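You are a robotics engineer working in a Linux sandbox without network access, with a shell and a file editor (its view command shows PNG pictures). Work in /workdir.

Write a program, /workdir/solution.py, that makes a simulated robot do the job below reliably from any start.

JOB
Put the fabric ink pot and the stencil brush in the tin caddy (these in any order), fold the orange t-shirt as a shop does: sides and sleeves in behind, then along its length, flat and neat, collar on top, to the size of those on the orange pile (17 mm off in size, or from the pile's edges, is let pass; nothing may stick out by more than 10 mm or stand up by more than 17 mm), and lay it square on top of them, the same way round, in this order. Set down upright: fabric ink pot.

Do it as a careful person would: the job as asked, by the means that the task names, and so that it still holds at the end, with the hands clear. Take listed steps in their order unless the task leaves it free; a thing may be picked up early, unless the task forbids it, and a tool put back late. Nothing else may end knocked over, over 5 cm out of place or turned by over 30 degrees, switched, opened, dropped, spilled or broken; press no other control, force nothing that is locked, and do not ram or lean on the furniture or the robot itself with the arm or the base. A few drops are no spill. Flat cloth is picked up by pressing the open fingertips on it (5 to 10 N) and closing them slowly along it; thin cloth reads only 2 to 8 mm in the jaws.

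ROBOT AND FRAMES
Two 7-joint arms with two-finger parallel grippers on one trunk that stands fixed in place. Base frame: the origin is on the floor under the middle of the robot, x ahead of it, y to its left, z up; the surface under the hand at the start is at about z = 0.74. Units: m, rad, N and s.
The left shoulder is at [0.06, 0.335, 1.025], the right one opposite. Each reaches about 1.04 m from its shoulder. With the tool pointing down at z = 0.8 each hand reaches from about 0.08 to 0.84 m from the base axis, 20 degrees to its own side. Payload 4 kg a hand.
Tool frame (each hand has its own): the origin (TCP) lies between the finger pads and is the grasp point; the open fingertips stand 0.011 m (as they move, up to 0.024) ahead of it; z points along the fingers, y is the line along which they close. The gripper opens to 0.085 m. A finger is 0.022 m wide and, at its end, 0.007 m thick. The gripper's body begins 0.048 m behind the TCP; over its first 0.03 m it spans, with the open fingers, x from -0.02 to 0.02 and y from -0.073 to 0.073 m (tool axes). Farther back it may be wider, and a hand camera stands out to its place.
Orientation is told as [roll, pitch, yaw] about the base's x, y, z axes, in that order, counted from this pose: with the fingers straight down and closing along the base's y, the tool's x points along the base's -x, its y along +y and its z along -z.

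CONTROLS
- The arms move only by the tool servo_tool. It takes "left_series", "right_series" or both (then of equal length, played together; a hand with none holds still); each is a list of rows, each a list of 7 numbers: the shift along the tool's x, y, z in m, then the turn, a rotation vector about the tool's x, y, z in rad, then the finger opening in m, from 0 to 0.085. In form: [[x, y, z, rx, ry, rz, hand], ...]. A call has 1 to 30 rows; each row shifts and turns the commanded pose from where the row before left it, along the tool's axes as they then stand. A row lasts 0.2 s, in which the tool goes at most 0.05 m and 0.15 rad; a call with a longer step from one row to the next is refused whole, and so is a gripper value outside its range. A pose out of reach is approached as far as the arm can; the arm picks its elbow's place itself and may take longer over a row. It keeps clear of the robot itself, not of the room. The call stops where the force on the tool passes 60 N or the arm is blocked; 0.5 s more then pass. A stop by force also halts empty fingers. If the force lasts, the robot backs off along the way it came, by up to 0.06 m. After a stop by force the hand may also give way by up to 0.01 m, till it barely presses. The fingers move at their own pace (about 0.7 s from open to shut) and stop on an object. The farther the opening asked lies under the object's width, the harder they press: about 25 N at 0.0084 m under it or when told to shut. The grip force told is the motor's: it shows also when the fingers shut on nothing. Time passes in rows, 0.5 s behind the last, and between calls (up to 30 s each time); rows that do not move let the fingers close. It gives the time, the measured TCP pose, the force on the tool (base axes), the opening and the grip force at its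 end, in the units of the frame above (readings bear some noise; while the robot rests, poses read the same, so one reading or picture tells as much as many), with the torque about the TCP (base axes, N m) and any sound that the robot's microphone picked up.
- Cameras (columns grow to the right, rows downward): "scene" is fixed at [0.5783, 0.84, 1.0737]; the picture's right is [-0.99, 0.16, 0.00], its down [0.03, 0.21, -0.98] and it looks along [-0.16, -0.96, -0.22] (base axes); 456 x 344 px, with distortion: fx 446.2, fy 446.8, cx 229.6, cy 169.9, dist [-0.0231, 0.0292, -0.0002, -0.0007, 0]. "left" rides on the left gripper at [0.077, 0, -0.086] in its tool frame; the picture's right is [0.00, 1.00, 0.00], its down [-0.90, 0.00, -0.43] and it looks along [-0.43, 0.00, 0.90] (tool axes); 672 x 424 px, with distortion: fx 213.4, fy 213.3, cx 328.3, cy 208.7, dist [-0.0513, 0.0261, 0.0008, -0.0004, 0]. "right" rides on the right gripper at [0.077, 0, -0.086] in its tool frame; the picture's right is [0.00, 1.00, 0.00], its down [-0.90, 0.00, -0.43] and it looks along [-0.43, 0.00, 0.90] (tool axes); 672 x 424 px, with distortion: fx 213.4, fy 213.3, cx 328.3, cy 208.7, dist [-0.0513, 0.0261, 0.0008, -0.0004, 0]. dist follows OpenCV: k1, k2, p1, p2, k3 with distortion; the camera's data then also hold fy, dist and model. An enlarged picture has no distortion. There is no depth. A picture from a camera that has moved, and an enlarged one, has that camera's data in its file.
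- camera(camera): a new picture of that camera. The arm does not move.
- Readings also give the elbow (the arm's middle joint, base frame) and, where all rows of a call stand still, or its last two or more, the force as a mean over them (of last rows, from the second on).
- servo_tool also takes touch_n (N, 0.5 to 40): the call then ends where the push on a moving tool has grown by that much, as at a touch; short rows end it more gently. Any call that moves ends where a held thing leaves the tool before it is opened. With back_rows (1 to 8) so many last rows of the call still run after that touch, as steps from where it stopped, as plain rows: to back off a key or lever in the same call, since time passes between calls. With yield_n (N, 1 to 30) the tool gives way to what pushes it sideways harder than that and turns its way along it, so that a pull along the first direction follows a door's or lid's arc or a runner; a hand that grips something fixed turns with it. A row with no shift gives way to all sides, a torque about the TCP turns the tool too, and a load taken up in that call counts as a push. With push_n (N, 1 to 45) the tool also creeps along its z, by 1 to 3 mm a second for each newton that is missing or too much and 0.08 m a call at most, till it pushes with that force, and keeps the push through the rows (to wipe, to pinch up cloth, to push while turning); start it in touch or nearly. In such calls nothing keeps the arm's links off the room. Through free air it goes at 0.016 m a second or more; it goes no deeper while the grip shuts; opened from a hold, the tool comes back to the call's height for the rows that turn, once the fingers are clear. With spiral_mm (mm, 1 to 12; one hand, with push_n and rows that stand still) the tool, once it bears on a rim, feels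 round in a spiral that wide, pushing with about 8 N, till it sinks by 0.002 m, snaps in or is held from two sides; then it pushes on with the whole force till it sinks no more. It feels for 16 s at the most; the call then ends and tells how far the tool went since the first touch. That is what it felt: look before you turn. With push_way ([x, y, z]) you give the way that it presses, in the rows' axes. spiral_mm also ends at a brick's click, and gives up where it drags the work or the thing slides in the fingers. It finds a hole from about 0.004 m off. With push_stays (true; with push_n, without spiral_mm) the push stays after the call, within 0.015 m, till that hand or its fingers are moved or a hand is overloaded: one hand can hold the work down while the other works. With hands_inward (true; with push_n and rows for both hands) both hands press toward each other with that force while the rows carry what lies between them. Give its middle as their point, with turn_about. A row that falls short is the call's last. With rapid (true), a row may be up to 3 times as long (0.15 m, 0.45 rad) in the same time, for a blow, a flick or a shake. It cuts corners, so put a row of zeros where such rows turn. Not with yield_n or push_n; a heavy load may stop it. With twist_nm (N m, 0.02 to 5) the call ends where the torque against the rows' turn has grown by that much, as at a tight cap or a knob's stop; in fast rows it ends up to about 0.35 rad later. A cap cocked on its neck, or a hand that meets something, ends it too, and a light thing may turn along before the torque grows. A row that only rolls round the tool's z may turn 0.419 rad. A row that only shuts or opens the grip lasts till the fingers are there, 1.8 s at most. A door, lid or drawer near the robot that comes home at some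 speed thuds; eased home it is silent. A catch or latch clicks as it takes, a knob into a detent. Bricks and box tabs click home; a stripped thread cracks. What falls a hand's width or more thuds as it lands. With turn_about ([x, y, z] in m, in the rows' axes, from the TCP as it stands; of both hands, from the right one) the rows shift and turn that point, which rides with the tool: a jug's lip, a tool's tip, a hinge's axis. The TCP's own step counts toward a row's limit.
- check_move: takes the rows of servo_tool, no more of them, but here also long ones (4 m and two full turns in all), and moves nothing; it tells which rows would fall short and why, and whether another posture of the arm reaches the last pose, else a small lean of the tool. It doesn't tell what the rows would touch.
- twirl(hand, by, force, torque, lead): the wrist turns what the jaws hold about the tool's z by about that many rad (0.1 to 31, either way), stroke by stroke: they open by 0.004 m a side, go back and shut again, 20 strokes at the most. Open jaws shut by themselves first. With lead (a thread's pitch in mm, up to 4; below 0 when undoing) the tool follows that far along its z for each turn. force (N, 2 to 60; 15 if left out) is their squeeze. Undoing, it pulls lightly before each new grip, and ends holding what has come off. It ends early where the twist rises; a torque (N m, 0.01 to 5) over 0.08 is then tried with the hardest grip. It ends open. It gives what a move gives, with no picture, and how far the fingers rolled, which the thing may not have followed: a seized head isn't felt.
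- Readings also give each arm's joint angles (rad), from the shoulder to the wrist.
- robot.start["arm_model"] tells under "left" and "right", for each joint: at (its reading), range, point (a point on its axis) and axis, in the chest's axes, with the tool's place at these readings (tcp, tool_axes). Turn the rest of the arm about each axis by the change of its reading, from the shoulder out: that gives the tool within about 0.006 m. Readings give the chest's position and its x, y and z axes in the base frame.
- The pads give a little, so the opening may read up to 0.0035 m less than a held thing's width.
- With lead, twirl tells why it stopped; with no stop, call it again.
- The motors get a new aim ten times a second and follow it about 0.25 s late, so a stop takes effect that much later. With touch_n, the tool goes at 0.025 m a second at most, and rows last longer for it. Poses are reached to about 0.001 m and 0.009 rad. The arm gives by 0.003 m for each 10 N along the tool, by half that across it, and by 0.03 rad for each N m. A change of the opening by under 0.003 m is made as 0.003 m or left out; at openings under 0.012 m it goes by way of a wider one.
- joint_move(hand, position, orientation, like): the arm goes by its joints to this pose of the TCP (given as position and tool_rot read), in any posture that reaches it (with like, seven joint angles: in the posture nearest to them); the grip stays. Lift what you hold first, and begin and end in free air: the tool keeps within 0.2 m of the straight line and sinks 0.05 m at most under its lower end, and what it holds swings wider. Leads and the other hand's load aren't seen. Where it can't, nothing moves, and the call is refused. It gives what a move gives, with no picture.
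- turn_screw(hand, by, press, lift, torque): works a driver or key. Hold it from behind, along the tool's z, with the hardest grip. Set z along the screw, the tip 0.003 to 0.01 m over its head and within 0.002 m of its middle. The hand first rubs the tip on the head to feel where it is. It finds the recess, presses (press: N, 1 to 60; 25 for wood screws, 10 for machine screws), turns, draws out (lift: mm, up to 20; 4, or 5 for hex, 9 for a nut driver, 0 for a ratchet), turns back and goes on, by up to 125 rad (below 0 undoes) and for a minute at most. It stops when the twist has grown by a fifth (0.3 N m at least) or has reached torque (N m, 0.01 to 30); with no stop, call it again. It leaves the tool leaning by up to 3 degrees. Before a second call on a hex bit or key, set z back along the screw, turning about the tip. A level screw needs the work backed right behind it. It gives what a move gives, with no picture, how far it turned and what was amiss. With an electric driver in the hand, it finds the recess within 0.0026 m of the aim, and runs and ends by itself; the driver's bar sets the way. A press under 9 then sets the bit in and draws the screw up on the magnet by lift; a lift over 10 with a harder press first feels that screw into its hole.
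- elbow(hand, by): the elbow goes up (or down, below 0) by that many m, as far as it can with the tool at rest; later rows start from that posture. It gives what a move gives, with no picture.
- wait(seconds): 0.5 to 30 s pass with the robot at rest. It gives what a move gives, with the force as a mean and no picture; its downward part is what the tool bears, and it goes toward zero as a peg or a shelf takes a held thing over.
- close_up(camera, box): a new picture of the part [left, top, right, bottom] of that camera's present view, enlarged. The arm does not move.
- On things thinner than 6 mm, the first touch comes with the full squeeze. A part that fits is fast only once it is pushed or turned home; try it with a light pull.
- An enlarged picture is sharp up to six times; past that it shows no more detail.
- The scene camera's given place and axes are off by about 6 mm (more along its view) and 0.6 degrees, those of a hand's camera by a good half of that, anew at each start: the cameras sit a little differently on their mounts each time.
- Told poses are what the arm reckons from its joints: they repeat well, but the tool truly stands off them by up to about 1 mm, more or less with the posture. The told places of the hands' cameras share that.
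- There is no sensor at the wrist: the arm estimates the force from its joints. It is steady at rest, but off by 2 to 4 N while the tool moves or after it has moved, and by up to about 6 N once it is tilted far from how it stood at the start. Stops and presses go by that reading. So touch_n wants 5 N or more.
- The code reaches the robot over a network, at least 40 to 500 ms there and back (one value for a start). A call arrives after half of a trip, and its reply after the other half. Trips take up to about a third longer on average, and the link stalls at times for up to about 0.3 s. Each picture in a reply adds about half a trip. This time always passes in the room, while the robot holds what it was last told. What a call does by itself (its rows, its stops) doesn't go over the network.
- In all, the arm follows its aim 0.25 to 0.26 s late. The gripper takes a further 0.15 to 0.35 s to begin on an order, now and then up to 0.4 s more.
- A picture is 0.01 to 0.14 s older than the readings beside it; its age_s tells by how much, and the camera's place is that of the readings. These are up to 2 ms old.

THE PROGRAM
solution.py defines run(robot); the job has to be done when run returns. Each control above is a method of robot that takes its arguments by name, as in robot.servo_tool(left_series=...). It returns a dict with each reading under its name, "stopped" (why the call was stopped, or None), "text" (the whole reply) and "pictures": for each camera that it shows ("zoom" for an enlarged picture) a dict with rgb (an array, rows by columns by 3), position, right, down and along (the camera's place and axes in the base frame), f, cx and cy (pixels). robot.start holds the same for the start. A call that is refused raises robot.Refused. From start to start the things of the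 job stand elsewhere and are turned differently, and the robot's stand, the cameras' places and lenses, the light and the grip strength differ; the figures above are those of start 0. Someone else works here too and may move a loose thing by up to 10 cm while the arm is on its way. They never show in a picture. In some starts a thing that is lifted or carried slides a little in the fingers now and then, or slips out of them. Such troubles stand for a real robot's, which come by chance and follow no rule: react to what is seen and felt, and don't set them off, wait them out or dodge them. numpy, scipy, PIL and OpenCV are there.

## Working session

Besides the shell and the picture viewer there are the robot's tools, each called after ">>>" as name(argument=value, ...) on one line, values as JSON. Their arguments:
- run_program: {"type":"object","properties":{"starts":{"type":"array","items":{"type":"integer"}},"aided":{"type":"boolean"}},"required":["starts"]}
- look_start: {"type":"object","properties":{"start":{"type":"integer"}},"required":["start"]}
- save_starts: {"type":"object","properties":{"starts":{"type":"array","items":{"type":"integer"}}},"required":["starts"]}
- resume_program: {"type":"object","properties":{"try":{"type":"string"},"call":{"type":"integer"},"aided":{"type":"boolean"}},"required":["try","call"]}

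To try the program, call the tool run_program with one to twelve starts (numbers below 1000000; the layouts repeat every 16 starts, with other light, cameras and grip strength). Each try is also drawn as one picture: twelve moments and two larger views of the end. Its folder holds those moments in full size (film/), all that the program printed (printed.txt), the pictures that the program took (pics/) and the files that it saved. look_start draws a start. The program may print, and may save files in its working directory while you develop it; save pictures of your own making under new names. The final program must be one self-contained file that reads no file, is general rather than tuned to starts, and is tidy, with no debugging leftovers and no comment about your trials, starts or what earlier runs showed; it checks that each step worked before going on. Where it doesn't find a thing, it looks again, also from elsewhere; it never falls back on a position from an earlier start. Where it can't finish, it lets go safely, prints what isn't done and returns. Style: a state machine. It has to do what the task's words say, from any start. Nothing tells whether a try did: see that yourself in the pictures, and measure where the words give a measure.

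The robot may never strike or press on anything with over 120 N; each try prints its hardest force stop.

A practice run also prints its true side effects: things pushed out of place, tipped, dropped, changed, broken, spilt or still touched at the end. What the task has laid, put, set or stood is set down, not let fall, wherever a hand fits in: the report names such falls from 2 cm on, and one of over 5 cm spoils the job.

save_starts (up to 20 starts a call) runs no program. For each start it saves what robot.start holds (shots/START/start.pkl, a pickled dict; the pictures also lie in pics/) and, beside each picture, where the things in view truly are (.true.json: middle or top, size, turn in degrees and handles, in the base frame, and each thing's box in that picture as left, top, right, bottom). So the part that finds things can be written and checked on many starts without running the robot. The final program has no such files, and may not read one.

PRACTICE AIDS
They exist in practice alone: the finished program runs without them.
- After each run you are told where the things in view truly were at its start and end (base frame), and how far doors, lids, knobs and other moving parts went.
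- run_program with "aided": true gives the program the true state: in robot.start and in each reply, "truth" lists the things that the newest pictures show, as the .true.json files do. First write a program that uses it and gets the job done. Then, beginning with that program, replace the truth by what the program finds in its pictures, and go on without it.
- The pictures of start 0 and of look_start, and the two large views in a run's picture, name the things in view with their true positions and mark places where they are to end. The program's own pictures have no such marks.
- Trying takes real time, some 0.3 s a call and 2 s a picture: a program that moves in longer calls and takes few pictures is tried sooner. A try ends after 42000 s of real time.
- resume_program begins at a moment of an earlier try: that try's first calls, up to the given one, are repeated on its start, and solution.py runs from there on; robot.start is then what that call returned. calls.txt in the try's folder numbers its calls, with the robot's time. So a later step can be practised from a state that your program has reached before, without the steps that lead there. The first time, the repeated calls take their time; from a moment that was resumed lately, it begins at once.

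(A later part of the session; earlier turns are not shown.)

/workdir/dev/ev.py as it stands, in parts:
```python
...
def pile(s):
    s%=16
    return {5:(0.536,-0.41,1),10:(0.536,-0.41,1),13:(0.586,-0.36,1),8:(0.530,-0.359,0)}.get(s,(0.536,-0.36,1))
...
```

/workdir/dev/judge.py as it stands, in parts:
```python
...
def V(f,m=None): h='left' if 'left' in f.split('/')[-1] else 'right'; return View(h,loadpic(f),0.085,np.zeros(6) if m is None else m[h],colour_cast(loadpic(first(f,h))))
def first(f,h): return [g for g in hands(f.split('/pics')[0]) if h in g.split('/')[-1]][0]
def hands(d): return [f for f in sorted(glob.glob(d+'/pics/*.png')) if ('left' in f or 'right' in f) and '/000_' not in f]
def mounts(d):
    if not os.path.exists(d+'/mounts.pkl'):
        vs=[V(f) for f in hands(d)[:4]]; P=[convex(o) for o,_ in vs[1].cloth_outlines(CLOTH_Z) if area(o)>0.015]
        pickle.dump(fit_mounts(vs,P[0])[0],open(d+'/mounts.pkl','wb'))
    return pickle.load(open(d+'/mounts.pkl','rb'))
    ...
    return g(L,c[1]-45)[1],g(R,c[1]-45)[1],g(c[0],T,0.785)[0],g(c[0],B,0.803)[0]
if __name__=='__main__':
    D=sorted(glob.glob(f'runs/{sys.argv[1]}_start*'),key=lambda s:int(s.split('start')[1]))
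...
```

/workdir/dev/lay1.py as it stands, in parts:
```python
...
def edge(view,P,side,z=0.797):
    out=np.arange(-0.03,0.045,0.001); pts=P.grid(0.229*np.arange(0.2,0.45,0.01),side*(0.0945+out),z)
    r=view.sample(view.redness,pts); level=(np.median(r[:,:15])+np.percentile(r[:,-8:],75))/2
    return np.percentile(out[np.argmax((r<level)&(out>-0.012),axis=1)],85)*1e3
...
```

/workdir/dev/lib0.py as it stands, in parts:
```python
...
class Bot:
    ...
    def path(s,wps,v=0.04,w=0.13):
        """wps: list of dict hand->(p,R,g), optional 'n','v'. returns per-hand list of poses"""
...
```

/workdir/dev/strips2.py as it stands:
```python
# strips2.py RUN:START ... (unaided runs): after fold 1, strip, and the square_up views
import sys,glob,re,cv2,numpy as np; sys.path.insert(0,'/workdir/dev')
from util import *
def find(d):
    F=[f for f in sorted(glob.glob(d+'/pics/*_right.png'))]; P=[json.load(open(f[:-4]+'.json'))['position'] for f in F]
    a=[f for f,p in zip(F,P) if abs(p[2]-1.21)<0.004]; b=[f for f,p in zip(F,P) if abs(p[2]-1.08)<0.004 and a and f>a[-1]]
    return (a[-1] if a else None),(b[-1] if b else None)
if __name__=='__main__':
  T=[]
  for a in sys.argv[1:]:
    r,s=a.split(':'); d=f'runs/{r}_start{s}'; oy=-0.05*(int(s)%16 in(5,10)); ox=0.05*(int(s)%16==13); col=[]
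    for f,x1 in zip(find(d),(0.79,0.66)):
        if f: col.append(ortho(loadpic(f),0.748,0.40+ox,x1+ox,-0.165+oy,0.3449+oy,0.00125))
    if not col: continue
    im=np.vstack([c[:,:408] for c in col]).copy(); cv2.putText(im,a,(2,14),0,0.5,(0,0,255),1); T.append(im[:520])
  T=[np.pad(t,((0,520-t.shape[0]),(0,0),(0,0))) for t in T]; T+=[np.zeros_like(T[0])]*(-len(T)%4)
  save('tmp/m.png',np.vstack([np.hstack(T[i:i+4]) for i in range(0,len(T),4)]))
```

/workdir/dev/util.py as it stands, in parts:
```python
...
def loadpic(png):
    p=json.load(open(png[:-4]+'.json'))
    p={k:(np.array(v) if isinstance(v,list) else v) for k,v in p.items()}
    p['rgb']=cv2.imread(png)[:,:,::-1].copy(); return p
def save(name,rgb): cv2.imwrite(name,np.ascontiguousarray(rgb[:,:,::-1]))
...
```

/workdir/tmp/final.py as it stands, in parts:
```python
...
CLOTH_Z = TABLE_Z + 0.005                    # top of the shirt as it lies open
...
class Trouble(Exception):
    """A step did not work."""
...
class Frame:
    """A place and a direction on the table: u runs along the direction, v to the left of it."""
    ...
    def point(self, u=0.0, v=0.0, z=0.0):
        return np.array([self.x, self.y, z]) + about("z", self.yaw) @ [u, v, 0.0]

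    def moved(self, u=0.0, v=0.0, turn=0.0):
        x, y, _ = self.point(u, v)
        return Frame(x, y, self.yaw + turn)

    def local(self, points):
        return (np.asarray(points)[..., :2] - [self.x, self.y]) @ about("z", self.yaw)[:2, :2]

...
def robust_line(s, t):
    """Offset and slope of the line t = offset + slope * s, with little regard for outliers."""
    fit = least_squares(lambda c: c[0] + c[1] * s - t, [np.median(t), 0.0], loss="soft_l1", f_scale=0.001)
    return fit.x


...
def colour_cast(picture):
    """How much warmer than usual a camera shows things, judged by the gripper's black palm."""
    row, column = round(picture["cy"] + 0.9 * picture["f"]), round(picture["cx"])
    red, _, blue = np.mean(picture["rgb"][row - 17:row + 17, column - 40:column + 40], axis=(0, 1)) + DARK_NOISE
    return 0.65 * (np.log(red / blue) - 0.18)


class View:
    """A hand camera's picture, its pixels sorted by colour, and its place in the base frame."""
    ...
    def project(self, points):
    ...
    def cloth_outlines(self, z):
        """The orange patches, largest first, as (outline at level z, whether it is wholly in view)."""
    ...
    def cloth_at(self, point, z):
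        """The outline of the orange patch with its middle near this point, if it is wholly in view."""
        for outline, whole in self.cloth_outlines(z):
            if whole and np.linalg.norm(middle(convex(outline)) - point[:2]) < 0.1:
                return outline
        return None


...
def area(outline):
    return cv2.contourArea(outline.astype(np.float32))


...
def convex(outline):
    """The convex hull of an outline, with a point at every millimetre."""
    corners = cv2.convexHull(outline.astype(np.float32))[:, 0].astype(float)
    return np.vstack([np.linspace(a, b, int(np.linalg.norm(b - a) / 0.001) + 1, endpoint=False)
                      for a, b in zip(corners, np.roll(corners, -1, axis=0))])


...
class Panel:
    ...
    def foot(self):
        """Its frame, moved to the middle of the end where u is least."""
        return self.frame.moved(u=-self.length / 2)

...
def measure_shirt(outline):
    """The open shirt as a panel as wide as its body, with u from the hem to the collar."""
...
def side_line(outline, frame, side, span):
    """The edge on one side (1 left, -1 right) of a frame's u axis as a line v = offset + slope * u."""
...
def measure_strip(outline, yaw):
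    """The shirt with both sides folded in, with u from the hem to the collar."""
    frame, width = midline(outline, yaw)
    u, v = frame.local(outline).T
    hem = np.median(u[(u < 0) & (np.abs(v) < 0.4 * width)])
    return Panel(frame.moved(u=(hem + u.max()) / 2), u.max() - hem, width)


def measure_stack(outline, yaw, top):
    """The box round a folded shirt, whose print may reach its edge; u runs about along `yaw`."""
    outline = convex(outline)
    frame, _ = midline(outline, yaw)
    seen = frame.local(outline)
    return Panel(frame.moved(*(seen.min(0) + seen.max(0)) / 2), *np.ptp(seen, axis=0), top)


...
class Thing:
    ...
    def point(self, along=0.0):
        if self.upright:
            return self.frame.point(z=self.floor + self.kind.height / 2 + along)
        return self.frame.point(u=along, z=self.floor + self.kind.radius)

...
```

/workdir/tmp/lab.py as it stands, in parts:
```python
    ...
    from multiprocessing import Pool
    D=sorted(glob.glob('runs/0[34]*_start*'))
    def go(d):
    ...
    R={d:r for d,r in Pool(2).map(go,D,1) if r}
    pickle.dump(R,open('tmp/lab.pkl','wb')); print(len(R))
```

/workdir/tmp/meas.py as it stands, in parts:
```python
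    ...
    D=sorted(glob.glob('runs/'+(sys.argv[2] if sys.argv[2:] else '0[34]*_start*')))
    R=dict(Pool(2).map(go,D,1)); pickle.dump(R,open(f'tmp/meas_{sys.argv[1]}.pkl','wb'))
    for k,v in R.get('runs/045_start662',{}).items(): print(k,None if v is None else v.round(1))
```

View /workdir/tmp/m.png

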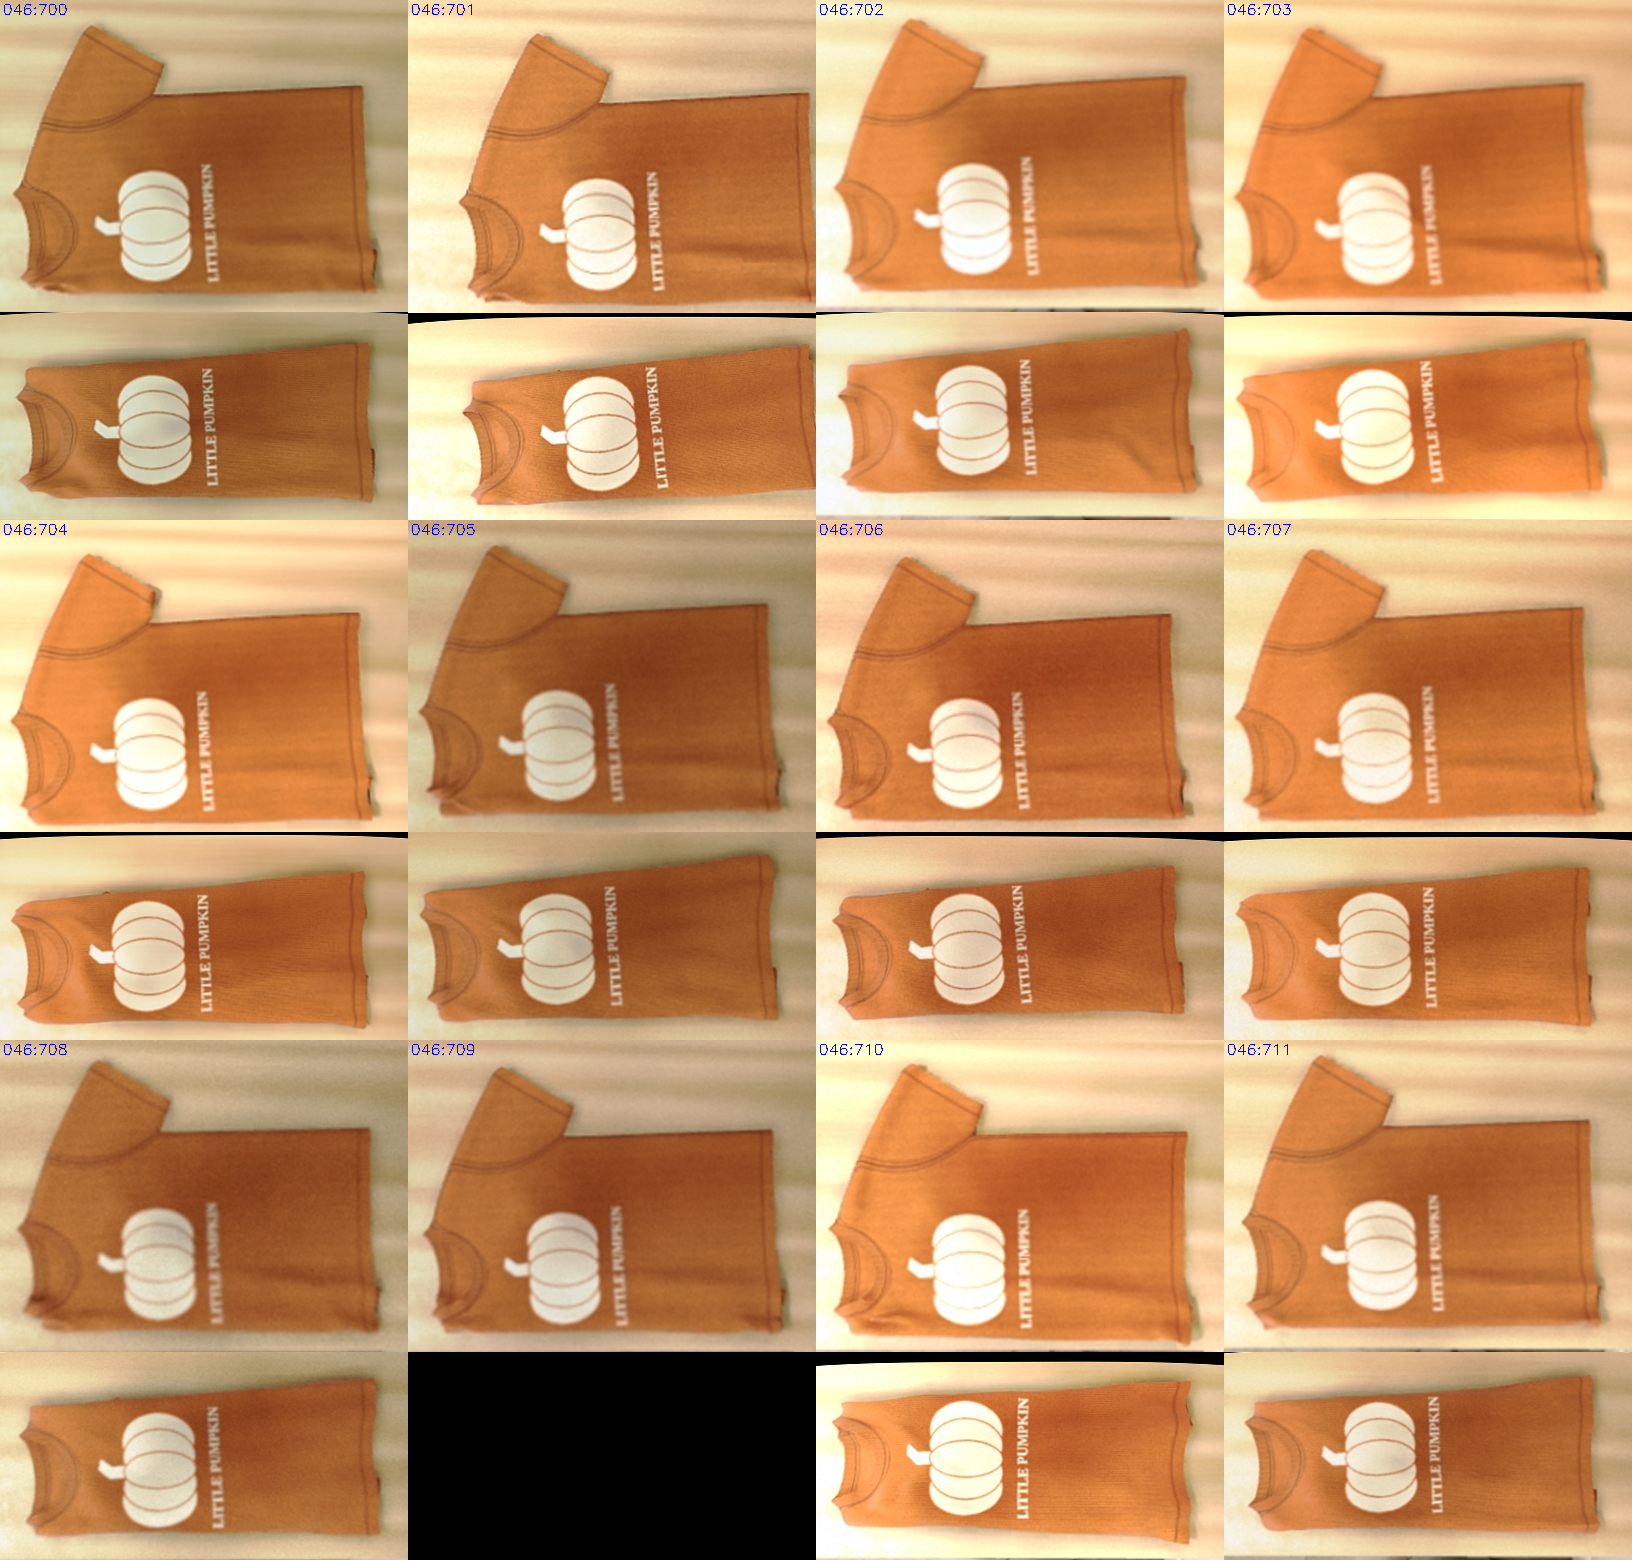

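```bash
cd /workdir && cat > tmp/meas2.py <<'E'
# meas2.py TAG: cloth measurements on all recorded tries, as is and blurred
import sys,json; sys.path.insert(0,'dev')
from judge import *
from strips2 import find
from multiprocessing import Pool
def W(f,m,s):
    p=loadpic(f)
    if s: p['rgb']=cv2.GaussianBlur(p['rgb'],(0,0),s)
    return View('right',p,0.085,m['right'],colour_cast(loadpic(first(f,'right'))))
def go(d):
    try:
        s=int(d.split('start')[1]); m=mounts(d); F=hands(d); ox=0.05*(s%16==13); oy=-0.05*(s%16 in(5,10)); P=Frame(*pile(s)); a,b=find(d)
    except Exception: return d,{}
    out={}
    for bl in(0,1.3):
        def add(tag,fn):
            try: out[tag,bl]=np.array(fn(),float)*1e3
            except Exception as e: out[tag,bl]=None
        def stack(f):
            x=measure_stack(W(f,m,bl).cloth_at(P.point(),.772),0,.782); return (x.length,x.width,*P.local(x.frame.point()),x.frame.yaw/1e3)
        def shirt():
            x=measure_shirt(W(F[F.index(a)-1],m,bl).cloth_at(np.array([.64+ox,oy-.06]),CLOTH_Z)); return x.length,x.width,*(x.foot.point()[:2]-[.415+ox,-.005+oy]),x.frame.yaw/1e3
        L=Frame(.523+ox,.095+oy-(0.05 if ox else 0),90)
        def half():
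            o=W(a,m,bl).cloth_at(L.point(v=-.06),CLOTH_Z); offset, slope = side_line(o, L, 1, (-0.18, 0.16)); edge=L.moved(v=offset,turn=np.degrees(slope)); u,w=edge.local(o).T
            h=np.median(u[(u<-.1)&(w<-.02)&(w>-.185)]); return offset,slope*.2,w.max(),u.max()-h
        def strip():
            x=measure_strip(W(b,m,bl).cloth_at(L.point(),CLOTH_Z+.005),90); return x.length,x.width,*L.local(x.foot.point()),(x.frame.yaw-90)/1e3
        def survey():
            Q=[convex(o) for o,_ in W(F[1],m,bl).cloth_outlines(CLOTH_Z) if area(o)>0.015]; return len(Q)/1e3,*np.ptp(Q[0],axis=0),*np.ptp(Q[1],axis=0)
        add('pile',lambda:stack(F[6])); add('survey',survey)
        if a: add('shirt',shirt); add('half',half)
        if b: add('strip',strip)
    return d,out
if __name__=='__main__':
    D=sorted(glob.glob('runs/'+(sys.argv[2] if sys.argv[2:] else '04*_start*')))
    R=dict(Pool(2).map(go,D,1)); pickle.dump(R,open(f'tmp/meas_{sys.argv[1]}.pkl','wb'))
    for k in('pile','survey','shirt','half','strip'):
      for bl in(0,1.3):
        X=np.array([R[d][k,bl] for d in R if R[d].get((k,bl)) is not None]); print(k,bl,len(X),'fail',sum(1 for d in R if (k,bl) in R[d] and R[d][k,bl] is None),np.percentile(X,[0,50,100],axis=0).T.round(1).tolist())
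E
time python3 tmp/meas2.py old
cat > tmp/e.py <<'E'
import sys; sys.path.insert(0,'dev'); from ed import *
view('''    """The pixels round each large patch of a mask."""
    mask = cv2.morphologyEx(mask.astype(np.uint8), cv2.MORPH_OPEN, np.ones((5, 5), np.uint8))
    return [line[:, 0] for line in cv2.findContours(mask, cv2.RETR_EXTERNAL, cv2.CHAIN_APPROX_NONE)[0] if len(line) > 300]
''','''    """The pixels round each large patch of a mask; gaps as narrow as a line of print are closed."""
    def large(image, operation, size):
        image = cv2.morphologyEx(image.astype(np.uint8), operation, np.ones((size, size), np.uint8))
        return [line[:, 0] for line in cv2.findContours(image, cv2.RETR_EXTERNAL, cv2.CHAIN_APPROX_NONE)[0] if len(line) > 300]

    return large(cv2.fillPoly(np.zeros(mask.shape, np.uint8), large(mask, cv2.MORPH_OPEN, 5), 1), cv2.MORPH_CLOSE, 35)
''')
find('''    """The edge on one side (1 left, -1 right) of a frame's u axis as a line v = offset + slope * u."""
    u, v = frame.local(outline).T
    chosen = (u > span[0]) & (u < span[1]) & (side * v > 0)
    if chosen.sum() < 20:
        raise Trouble("an edge of the cloth is not where it should be")
    return robust_line(u[chosen], v[chosen])
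''','''    """The edge on one side (1 left, -1 right) of a frame's u axis as a line v = offset + slope * u.

    Only the outermost points count, as the outline runs into the print where that meets the edge.
    """
    u, v = frame.local(outline).T
    stations = np.arange(*span, 0.002)
    outermost = np.array([np.max(side * v[np.abs(u - station) < 0.001], initial=0.0) for station in stations])
    seen = outermost > 0
    if seen.sum() < 20:
        raise Trouble("an edge of the cloth is not where it should be")
    return robust_line(stations[seen], side * outermost[seen])
''')
E
python3 tmp/e.py; time python3 tmp/meas2.py new
```

```text
pile 0 84 fail 0 [[213.6, 216.6, 224.6], [183.7, 185.6, 190.5], [-2.9, -0.4, 2.2], [-3.3, -1.4, 1.2], [-0.1, 1.3, 2.0]]
pile 1.3 84 fail 0 [[212.3, 215.7, 224.4], [183.5, 185.6, 191.3], [-2.6, -0.4, 2.7], [-3.5, -1.6, 1.0], [-0.0, 1.4, 2.1]]
survey 0 84 fail 0 [[2.0, 2.0, 2.0], [432.8, 445.8, 457.6], [511.1, 514.6, 517.8], [219.4, 224.4, 232.9], [189.4, 192.6, 198.5]]
survey 1.3 84 fail 0 [[2.0, 2.0, 2.0], [432.3, 444.6, 448.5], [509.4, 513.5, 517.9], [216.0, 220.7, 232.9], [188.4, 191.9, 199.4]]
shirt 0 83 fail 0 [[438.6, 441.7, 445.8], [322.5, 325.9, 329.7], [-1.1, 3.0, 6.0], [-4.2, -1.2, 1.0], [-0.3, 0.0, 0.8]]
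shirt 1.3 83 fail 0 [[436.4, 439.7, 444.6], [321.0, 324.2, 329.0], [-1.0, 3.9, 7.0], [-4.3, -1.5, 0.6], [-0.4, 0.0, 0.9]]
half 0 83 fail 0 [[78.4, 101.1, 111.0], [-31.5, 1.6, 8.6], [0.8, 2.4, 45.8], [434.9, 439.8, 443.9]]
half 1.3 83 fail 0 [[73.2, 100.8, 110.8], [-37.8, 1.5, 8.8], [0.8, 2.4, 56.3], [432.4, 437.9, 442.4]]
strip 0 82 fail 0 [[429.3, 435.4, 442.9], [157.5, 171.8, 199.9], [-220.8, -209.5, -159.5], [-28.3, -4.2, 9.2], [-2.8, 2.1, 6.0]]
strip 1.3 82 fail 0 [[424.9, 433.9, 441.7], [156.0, 171.2, 199.5], [-220.8, -209.4, -159.5], [-28.4, -3.9, 9.1], [-2.8, 2.1, 6.1]]
pile 0 84 fail 0 [[213.6, 216.6, 224.6], [183.7, 185.6, 190.5], [-2.9, -0.4, 2.2], [-3.3, -1.4, 1.3], [-0.1, 1.3, 2.0]]
pile 1.3 84 fail 0 [[212.4, 215.7, 224.4], [183.5, 185.5, 191.3], [-2.6, -0.3, 2.6], [-3.5, -1.6, 1.0], [-0.0, 1.4, 2.1]]
survey 0 84 fail 0 [[2.0, 2.0, 2.0], [432.9, 445.8, 467.5], [511.1, 514.6, 536.9], [219.4, 224.4, 232.9], [189.4, 192.6, 198.5]]
survey 1.3 84 fail 0 [[2.0, 2.0, 2.0], [432.3, 444.6, 467.1], [509.4, 513.5, 534.7], [216.0, 220.7, 232.9], [188.4, 191.9, 199.4]]
shirt 0 83 fail 0 [[438.5, 441.8, 445.8], [322.5, 325.9, 329.7], [-1.1, 2.9, 5.4], [-4.1, -1.3, 1.0], [-0.3, 0.0, 0.9]]
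shirt 1.3 83 fail 0 [[436.4, 439.7, 444.6], [321.1, 324.3, 329.0], [-1.1, 3.8, 6.9], [-4.6, -1.5, 0.6], [-0.4, 0.0, 0.9]]
half 0 83 fail 0 [[93.4, 101.1, 111.0], [-5.6, 1.6, 8.6], [0.8, 2.3, 8.3], [434.9, 439.9, 443.9]]
half 1.3 83 fail 0 [[92.8, 100.8, 110.8], [-6.1, 1.5, 9.0], [0.8, 2.3, 9.3], [432.4, 438.1, 442.4]]
strip 0 82 fail 0 [[429.3, 435.5, 443.0], [163.2, 172.2, 200.1], [-220.9, -209.6, -159.6], [-28.3, -4.2, 9.3], [-2.8, 2.1, 6.0]]
strip 1.3 82 fail 0 [[427.8, 433.9, 441.7], [162.4, 171.8, 199.6], [-220.9, -209.5, -159.6], [-28.5, -4.2, 9.1], [-2.8, 2.2, 6.0]]
real	0m26.533s
user	0m44.262s
sys	0m6.862s

real	0m33.848s
user	0m57.411s
sys	0m8.086s
```

```bash
cd /workdir && cat > tmp/cmp2.py <<'E'
import pickle,numpy as np,sys; sys.path.insert(0,'dev')
from judge import *
A,B=(pickle.load(open(f'tmp/meas_{t}.pkl','rb')) for t in('old','new')); T=[]
for d in A:
    for k in A[d]:
        a,b=A[d][k],B[d][k]
        if k[1]==0 and np.abs(a-b).max()>1.5:
            print(d,k,a.round(1),b.round(1))
            if k[0]=='survey':
                f=hands(d)[1]; v=V(f,mounts(d)); im=loadpic(f)['rgb'].copy()
                for o,w in v.cloth_outlines(CLOTH_Z): cv2.polylines(im,[v.project(np.c_[o,np.full(len(o),CLOTH_Z)]).astype(np.int32)],True,(0,0,255),1)
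                T.append(im[:250])
save('tmp/v.png',np.vstack(T[:4]))
E
python3 tmp/cmp2.py
```

```text
runs/040_start518 ('survey', 0) [  2.  447.4 517.3 226.5 192.4] [  2.  467.2 517.3 226.5 192.4]
runs/041_start605 ('half', 0) [105.5  -1.2   4.9 440.7] [106.4  -4.1   2.8 441.4]
runs/041_start609 ('survey', 0) [  2.  447.2 516.4 227.  194.5] [  2.  466.9 516.4 227.  194.5]
runs/042_start621 ('half', 0) [ 96.4   3.6   3.1 439.8] [ 96.9   1.9   2.6 440.7]
runs/042_start623 ('survey', 0) [  2.  448.5 516.1 227.6 193.7] [  2.  464.7 516.1 227.6 193.7]
runs/043_start632 ('strip', 0) [ 4.362e+02  1.575e+02 -1.966e+02  3.000e-01  1.400e+00] [ 435.1  168.6 -197.1   -2.9    4.1]
runs/044_start642 ('strip', 0) [ 434.6  166.  -207.8   -4.5    2. ] [ 437.6  167.3 -210.9   -4.1    2. ]
runs/044_start644 ('strip', 0) [ 4.304e+02  1.659e+02 -2.046e+02  3.000e-01  2.000e+00] [ 433.8  167.1 -208.     0.7    2. ]
runs/044_start646 ('survey', 0) [  2.  446.3 517.8 224.9 191.7] [  2.  462.5 517.8 224.9 191.7]
runs/044_start648 ('survey', 0) [  2.  447.4 517.5 224.3 195.6] [  2.  467.5 517.5 224.3 195.6]
runs/046_start701 ('survey', 0) [  2.  447.7 514.5 223.1 190.7] [  2.  449.7 514.5 223.1 190.7]
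runs/046_start703 ('survey', 0) [  2.  446.7 514.2 231.2 193. ] [  2.  447.4 536.9 231.2 193. ]
runs/046_start708 ('strip', 0) [ 433.8  158.8 -214.6   -2.8   -0.6] [ 435.2  173.  -217.6   -6.4    2.6]
runs/046_start709 ('half', 0) [ 78.4 -31.5  45.8 439.4] [ 98.4  -2.9   1.9 439.5]
```

View /workdir/tmp/v.png

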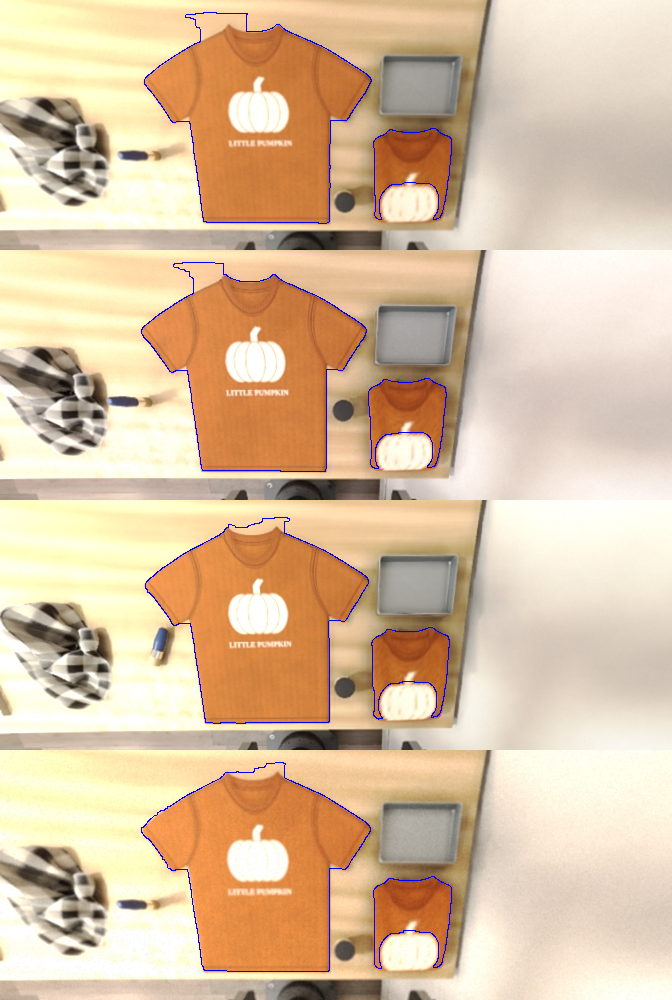

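```bash
cd /workdir && cat > tmp/lab3.py <<'E'
import sys,json; sys.path.insert(0,'dev')
from judge import *
from strips2 import find
from multiprocessing import Pool
k=lambda n:np.ones((n,n),np.uint8)
def go(d):
  try:
    s=int(d.split('start')[1]); m=mounts(d); F=hands(d); a_,b_=find(d); ox=0.05*(s%16==13); oy=-0.05*(s%16 in(5,10)); P=Frame(*pile(s))
    sh=V(F[F.index(a_)-1],m).cloth_at(np.array([.64+ox,oy-.06]),CLOTH_Z); L=np.array([.523+ox,.095+oy]); out=[]
    for f,o in [(F[1],sh),(F[F.index(a_)-1],sh),(a_,V(a_,m).cloth_at(L+[.06,0],CLOTH_Z)),(b_,V(b_,m).cloth_at(L,CLOTH_Z)),(F[6],None)]:
        v=V(f,m); rgb=cv2.GaussianBlur(loadpic(f)['rgb'].astype(np.float32),(0,0),0.8)+6
        a=np.zeros(rgb.shape[:2],np.uint8)
        if o is None:
            box=np.array([P.point(i*.118,j*.098,z) for i in(1,-1) for j in(1,-1) for z in(.74,.785)]); cv2.fillConvexPoly(a,cv2.convexHull(v.project(box).astype(np.int32)),1); c=a*0>0; t=(cv2.dilate(a,k(21))>0)&(a==0)&v.clear
        else:
            cv2.fillPoly(a,[v.project(np.c_[o,np.full(len(o),CLOTH_Z)]).astype(np.int32)],1)
            gb=np.log(rgb[...,1]/rgb[...,2]); prt=cv2.dilate((gb<0.27).astype(np.uint8),k(7))
            c=(cv2.erode(a,k(7))>0)&(prt==0)&v.clear; t=(cv2.dilate(a,k(25))>0)&(cv2.dilate(a,k(9))==0)&v.clear
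        out.append((rgb[c][::3],rgb[t],v.cloth_redness))
    return d,(out,colour_cast(loadpic(first(F[1],'right'))))
  except Exception as e: return d,None
if __name__=='__main__':
    R={d:r for d,r in Pool(2).map(go,sorted(glob.glob('runs/0[34]*_start*')),1) if r}; pickle.dump(R,open('tmp/lab.pkl','wb')); print(len(R))
E
python3 tmp/lab3.py; cat > tmp/lab4.py <<'E'
import pickle,numpy as np
R=pickle.load(open('tmp/lab.pkl','rb'))
FS={'none':lambda r,y,c:r*0,'old':lambda r,y,c:0.85*r+0.35*(r+y-c/2),'washed':lambda r,y,c:2.5*(y-.31),
 'a':lambda r,y,c:r+0.9*(y-.33),'b':lambda r,y,c:.5*r+1.5*y-.38,'c':lambda r,y,c:.7*r+1.2*y-.31,'d':lambda r,y,c:.3*r+2*y-.56,'e':lambda r,y,c:.4*r+2*y-.58}
for n,F in FS.items():
    M=[]
    for d,(out,c) in R.items():
        lo=hi=9
        for i,(C,T,thr) in enumerate(out):
            def sc(X):
                r=np.log(X[:,0]/X[:,1]); y=np.log(X[:,1]/X[:,2])-c/2; g=np.clip((X[:,0]-245)/12,0,1); return np.maximum(r,g*np.minimum(F(r,y,c),.5))
            if len(C): s=sc(C); thr=max(np.median(s)-.17,.32 if np.median(s)<.5 else 0); lo=min(lo,np.percentile(s,1)-thr); hi=min(hi,thr-np.percentile(sc(T),98))
            else: hi=min(hi,.36-np.percentile(sc(T),98))
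        M.append((lo,hi,d[-3:]))
    print('%-7s'%n,'cloth',[f'{m[2]}:{m[0]:.3f}' for m in sorted(M)[:6]]); print('        table',[f'{m[2]}:{m[1]:.3f}' for m in sorted(M,key=lambda m:m[1])[:6]],'n<.02:',sum(m[1]<.02 for m in M),'median',np.round(np.median([m[:2] for m in M],0),3))
E
python3 tmp/lab4.py
```

```text
141
none    cloth ['662:-0.302', '655:-0.120', '105:-0.077', '402:-0.051', '618:-0.036', '644:0.004']
        table ['600:-0.048', '519:0.010', '641:0.014', '516:0.016', '706:0.019', '103:0.020'] n<.02: 6 median [0.058 0.087]
old     cloth ['662:-0.134', '644:0.004', '309:0.006', '308:0.007', '664:0.011', '660:0.012']
        table ['600:-0.048', '662:-0.037', '401:-0.013', '618:-0.007', '609:-0.006', '703:-0.005'] n<.02: 25 median [0.062 0.062]
washed  cloth ['402:-0.019', '644:0.004', '662:0.004', '309:0.006', '308:0.007', '618:0.009']
        table ['600:-0.048', '519:0.010', '641:0.014', '516:0.016', '706:0.019', '103:0.020'] n<.02: 6 median [0.059 0.086]
a       cloth ['662:-0.178', '655:0.000', '644:0.004', '309:0.006', '308:0.007', '664:0.011']
        table ['600:-0.048', '519:0.010', '641:0.014', '516:0.016', '706:0.019', '103:0.020'] n<.02: 6 median [0.061 0.086]
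b       cloth ['662:-0.015', '644:0.004', '309:0.006', '308:0.007', '664:0.011', '660:0.012']
        table ['600:-0.048', '662:-0.003', '519:0.010', '641:0.014', '516:0.016', '706:0.019'] n<.02: 7 median [0.061 0.086]
c       cloth ['662:-0.069', '644:0.004', '309:0.006', '308:0.007', '664:0.011', '660:0.012']
        table ['600:-0.048', '519:0.010', '641:0.014', '662:0.014', '516:0.016', '706:0.019'] n<.02: 7 median [0.061 0.086]
d       cloth ['644:0.004', '309:0.006', '308:0.007', '664:0.011', '660:0.012', '402:0.013']
        table ['600:-0.048', '662:0.005', '519:0.010', '641:0.014', '516:0.016', '706:0.019'] n<.02: 7 median [0.061 0.086]
e       cloth ['662:0.002', '644:0.004', '309:0.006', '308:0.007', '664:0.011', '660:0.012']
        table ['600:-0.048', '662:0.004', '519:0.010', '641:0.014', '516:0.016', '706:0.019'] n<.02: 7 median [0.061 0.086]
```

```bash
cd /workdir && cat > tmp/e.py <<'E'
import sys; sys.path.insert(0,'dev'); from ed import *
view('''        glare = np.clip((red - 245) / 12, 0, 1)      # where red is cut off, orange shows paler than it is
        yellowness = np.log(green / blue) - np.float32(cast / 2)
        washed_out = np.sum((glare > 0.5) & (green > 200) & (yellowness > 0.5)) > 300       # or even yellow
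        orange = 2.5 * (yellowness - 0.31) if washed_out else 0.85 * redness + 0.35 * warmth
        self.redness = np.maximum(redness, glare * np.minimum(orange, 0.5))
''','''        yellowness = np.log(green / blue) - np.float32(cast / 2)
        glare = np.clip((red - 245) / 12, 0, 1)      # where red is cut off, orange shows as yellow
        self.redness = np.maximum(redness, glare * np.minimum(0.35 * redness + 2 * yellowness - 0.57, 0.5))
''')
E
python3 tmp/e.py; cp tmp/meas_new.pkl tmp/meas_old.pkl; python3 tmp/meas2.py new; python3 - <<'E'
import pickle,numpy as np
A,B=(pickle.load(open(f'/workdir/tmp/meas_{t}.pkl','rb')) for t in('old','new'))
for d in A:
    for k in A[d]:
        a,b=A[d][k],B[d][k]
        if k[1]==0 and np.abs(a-b).max()>2: print(d,k,a.round(1),b.round(1))
for s in('041_start600','045_start662'):
    for k,v in B['runs/'+s].items(): print(s,k,v.round(1))
E
cat > tmp/v3.py <<'E'
import sys; sys.path.insert(0,'dev')
from judge import *
from strips2 import find
T=[]
for a in sys.argv[1:]:
    d='runs/%s_start%s'%tuple(a.split(':')); F=hands(d); x,y=find(d); row=[]
    for f in (F[1],F[6],y):
        v=V(f,mounts(d)); im=loadpic(f)['rgb'].copy()
        for o,w in v.cloth_outlines(CLOTH_Z): cv2.polylines(im,[v.project(np.c_[o,np.full(len(o),CLOTH_Z)]).astype(np.int32)],True,(0,0,255),1)
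        row.append(im[:240,100:560])
    T.append(np.hstack(row))
save('tmp/v.png',np.vstack(T))
E
python3 tmp/v3.py 041:600 045:662 040:519 045:655 046:703
```

```text
pile 0 84 fail 0 [[213.6, 216.6, 227.6], [183.7, 185.6, 194.0], [-3.7, -0.4, 2.2], [-3.3, -1.4, 1.3], [-0.1, 1.3, 2.2]]
pile 1.3 84 fail 0 [[212.4, 215.7, 228.6], [183.5, 185.5, 197.3], [-2.6, -0.3, 2.6], [-3.5, -1.6, 4.0], [-1.3, 1.4, 2.1]]
survey 0 84 fail 0 [[2.0, 2.0, 2.0], [432.9, 445.7, 449.7], [511.1, 514.5, 517.2], [219.4, 224.4, 230.6], [189.4, 192.6, 200.1]]
survey 1.3 84 fail 0 [[2.0, 2.0, 2.0], [432.3, 444.5, 448.8], [509.7, 513.4, 516.2], [216.0, 220.7, 230.6], [188.4, 191.9, 200.3]]
shirt 0 83 fail 0 [[438.5, 441.7, 445.8], [322.5, 325.9, 329.7], [-1.1, 2.9, 5.4], [-4.1, -1.3, 1.0], [-0.3, 0.0, 0.9]]
shirt 1.3 83 fail 0 [[436.4, 439.7, 444.6], [321.1, 324.3, 329.0], [-1.1, 3.8, 6.9], [-4.6, -1.6, 0.6], [-0.4, 0.0, 0.9]]
half 0 83 fail 0 [[93.4, 100.9, 111.0], [-6.2, 1.2, 8.6], [0.8, 2.1, 6.8], [434.9, 440.0, 443.9]]
half 1.3 83 fail 0 [[92.8, 100.7, 110.8], [-6.6, 1.1, 8.4], [0.7, 2.1, 6.8], [432.4, 438.0, 442.4]]
strip 0 82 fail 0 [[429.3, 435.5, 443.0], [163.2, 172.2, 201.4], [-220.9, -209.6, -159.6], [-28.3, -4.1, 9.3], [-2.8, 2.1, 6.2]]
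strip 1.3 82 fail 0 [[427.8, 433.8, 441.7], [162.4, 171.7, 200.8], [-220.9, -209.5, -159.6], [-28.5, -4.3, 9.1], [-2.8, 2.2, 6.1]]
runs/040_start518 ('survey', 0) [  2.  467.2 517.3 226.5 192.4] [  2.  447.4 516.7 226.5 192.4]
runs/041_start609 ('survey', 0) [  2.  466.9 516.4 227.  194.5] [  2.  447.2 516.4 227.  194.5]
runs/042_start618 ('survey', 0) [  2.  457.6 517.3 229.  195. ] [  2.  447.8 514.9 229.  195. ]
runs/042_start623 ('survey', 0) [  2.  464.7 516.1 227.6 193.7] [  2.  448.5 515.9 227.6 193.7]
runs/042_start623 ('half', 0) [103.5   1.5   4.2 442.6] [ 1.025e+02 -1.000e-01  1.400e+00  4.428e+02]
runs/043_start629 ('survey', 0) [  2.  446.8 512.  228.1 193.6] [  2.  444.2 511.3 228.1 193.6]
runs/043_start629 ('half', 0) [107.    4.6   1.8 441.3] [104.7   5.3   1.5 440.3]
runs/043_start669 ('strip', 0) [ 432.7  170.4 -201.7    3.5    2.7] [ 430.6  170.5 -201.7    3.5    2.7]
runs/044_start646 ('survey', 0) [  2.  462.5 517.8 224.9 191.7] [  2.  446.3 514.5 224.9 191.7]
runs/044_start646 ('shirt', 0) [ 4.426e+02  3.288e+02  2.100e+00 -0.000e+00 -1.000e-01] [442.3 326.7   2.3  -0.9  -0. ]
runs/044_start646 ('half', 0) [107.6   8.5   2.5 439.4] [106.5   5.9   3.1 439.1]
runs/044_start648 ('survey', 0) [  2.  467.5 517.5 224.3 195.6] [  2.  447.4 514.4 224.3 195.6]
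runs/044_start648 ('half', 0) [100.5   4.2   2.7 440.7] [ 99.1   2.    2.1 440.9]
runs/044_start650 ('survey', 0) [  2.  445.1 515.6 226.4 193.1] [  2.  445.1 512.9 226.4 193.1]
runs/044_start650 ('half', 0) [102.7  -1.6   3.2 439.1] [101.1   0.6   1.2 438.7]
runs/045_start655 ('survey', 0) [  2.  444.9 511.5 232.9 193.8] [  2.  443.9 511.2 229.2 193. ]
runs/045_start655 ('half', 0) [102.1  -3.2   1.6 441.6] [100.6  -2.5   2.2 438.5]
runs/045_start657 ('half', 0) [108.    2.6   5.6 443.4] [107.6   1.    2.3 443.7]
runs/045_start662 ('pile', 0) [224.6 190.5  -2.9  -0.8   1.6] [227.6 194.   -3.7   0.4   2.2]
runs/045_start665 ('half', 0) [101.1   1.9   4.9 441.2] [ 99.8   0.8   1.8 441.3]
runs/046_start703 ('survey', 0) [  2.  447.4 536.9 231.2 193. ] [  2.  444.9 511.3 227.6 192.9]
runs/046_start703 ('shirt', 0) [ 4.442e+02  3.279e+02  9.000e-01 -8.000e-01 -2.000e-01] [ 4.415e+02  3.262e+02  3.700e+00 -1.400e+00 -2.000e-01]
runs/046_start703 ('half', 0) [107.    5.5   4.6 439.8] [106.2   4.1   2.  440. ]
041_start600 ('pile', 0) [ 2.168e+02  1.877e+02 -7.000e-01 -1.200e+00  2.000e-01]
041_start600 ('survey', 0) [  2.  447.4 515.8 224.8 193.5]
041_start600 ('shirt', 0) [444.2 328.1   2.3  -1.3  -0. ]
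041_start600 ('half', 0) [100.1   2.9   2.5 440.1]
041_start600 ('strip', 0) [ 433.8  174.4 -208.1   -5.7    2.9]
041_start600 ('pile', 1.3) [ 2.155e+02  1.880e+02 -7.000e-01 -1.200e+00  1.000e-01]
041_start600 ('survey', 1.3) [  2.  446.7 514.5 222.9 192.9]
041_start600 ('shirt', 1.3) [442.  327.2   3.2  -1.7  -0. ]
041_start600 ('half', 1.3) [ 99.7   2.7   2.  437.5]
041_start600 ('strip', 1.3) [ 432.3  174.  -208.    -5.8    2.8]
045_start662 ('pile', 0) [227.6 194.   -3.7   0.4   2.2]
045_start662 ('survey', 0) [  2.  441.  511.1 230.6 200.1]
045_start662 ('shirt', 0) [ 4.407e+02  3.257e+02  3.300e+00 -6.000e-01 -3.000e-01]
045_start662 ('half', 0) [1.044e+02 2.000e-01 2.100e+00 4.405e+02]
045_start662 ('strip', 0) [ 431.7  201.4 -195.4  -15.9    2.8]
045_start662 ('pile', 1.3) [228.6 197.3  -1.    4.   -1.3]
045_start662 ('survey', 1.3) [  2.  439.2 509.7 230.6 200.3]
045_start662 ('shirt', 1.3) [ 4.387e+02  3.249e+02  4.000e+00 -5.000e-01 -3.000e-01]
045_start662 ('half', 1.3) [103.9  -0.    1.9 439.5]
045_start662 ('strip', 1.3) [ 430.5  200.8 -195.6  -16.     2.8]
```

View /workdir/tmp/v.png

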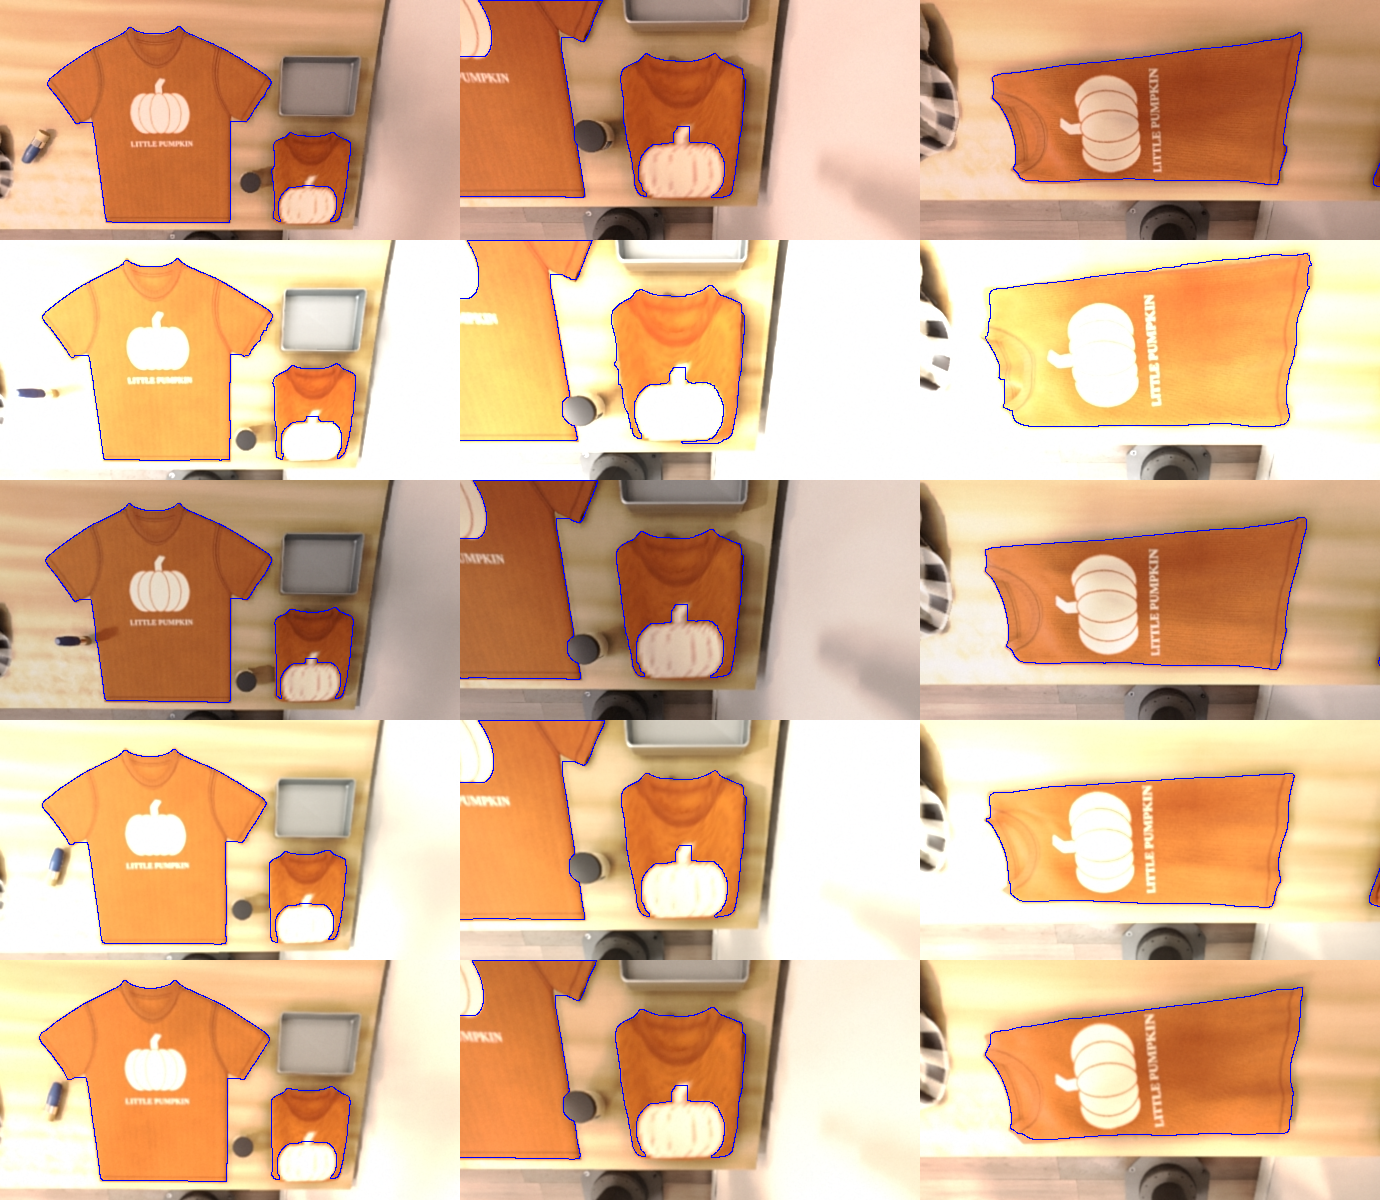

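```bash
cd /workdir && cat > tmp/br.py <<'E'
import sys; sys.path.insert(0,'dev'); sys.path.insert(0,'tmp')
import meas2,glob
for a in('045_start662','045_start655','032_start105','039_start402','042_start618'):
    o=meas2.go('runs/'+a)[1]; print(a[-3:],*(f'{k} {o[k,0][:2].round(0)}{o[k,1.3][:2].round(0)}' for k in('pile','shirt','strip')),o['half',0][2:].round(0))
E
for c in 0.57 0.59 0.61 0.63; do sed -i -E "s/2 \* yellowness - 0\.[0-9]+,/2 * yellowness - $c,/" src/p2_view.py; echo $c; python3 tmp/br.py; done
```

```text
0.57
662 pile [228. 194.][229. 197.] shirt [441. 326.][439. 325.] strip [432. 201.][430. 201.] [  2. 441.]
655 pile [218. 186.][217. 186.] shirt [440. 325.][438. 324.] strip [436. 170.][433. 170.] [  2. 438.]
105 pile [218. 185.][216. 185.] shirt [442. 325.][439. 323.] strip [437. 175.][436. 175.] [  2. 441.]
402 pile [216. 185.][215. 186.] shirt [438. 324.][437. 323.] strip [428. 173.][426. 173.] [  2. 434.]
618 pile [216. 185.][214. 185.] shirt [442. 326.][439. 324.] strip [435. 176.][434. 175.] [  1. 442.]
0.59
662 pile [226. 192.][226. 192.] shirt [441. 326.][439. 325.] strip [431. 201.][430. 200.] [  2. 440.]
655 pile [218. 186.][217. 186.] shirt [440. 325.][438. 324.] strip [436. 170.][433. 169.] [  2. 438.]
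105 pile [218. 185.][216. 185.] shirt [442. 325.][439. 323.] strip [437. 175.][436. 175.] [  2. 441.]
402 pile [216. 185.][215. 186.] shirt [438. 324.][437. 323.] strip [427. 173.][426. 172.] [  3. 434.]
618 pile [216. 185.][214. 185.] shirt [442. 326.][439. 324.] strip [435. 175.][434. 175.] [  1. 442.]
0.61
662 pile [225. 190.][225. 191.] shirt [440. 325.][439. 324.] strip [430. 200.][429. 200.] [  2. 440.]
655 pile [218. 186.][217. 186.] shirt [440. 325.][438. 324.] strip [436. 170.][433. 169.] [  2. 438.]
105 pile [218. 185.][216. 185.] shirt [442. 325.][439. 323.] strip [437. 174.][435. 174.] [  2. 441.]
402 pile [216. 185.][215. 186.] shirt [438. 323.][437. 323.] strip [427. 173.][426. 172.] [  3. 434.]
618 pile [216. 185.][214. 185.] shirt [442. 326.][439. 324.] strip [434. 175.][433. 175.] [  1. 442.]
0.63
662 pile [223. 190.][224. 191.] shirt [440. 325.][438. 324.] strip [430. 200.][429. 199.] [  2. 440.]
655 pile [218. 186.][217. 186.] shirt [440. 325.][438. 324.] strip [436. 169.][433. 169.] [  2. 438.]
105 pile [218. 185.][216. 185.] shirt [442. 325.][439. 323.] strip [436. 174.][435. 174.] [  2. 441.]
402 pile [216. 185.][215. 186.] shirt [438. 323.][436. 323.] strip [427. 173.][426. 172.] [  3. 434.]
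618 pile [216. 185.][214. 185.] shirt [442. 326.][439. 324.] strip [434. 175.][433. 175.] [  1. 442.]
```

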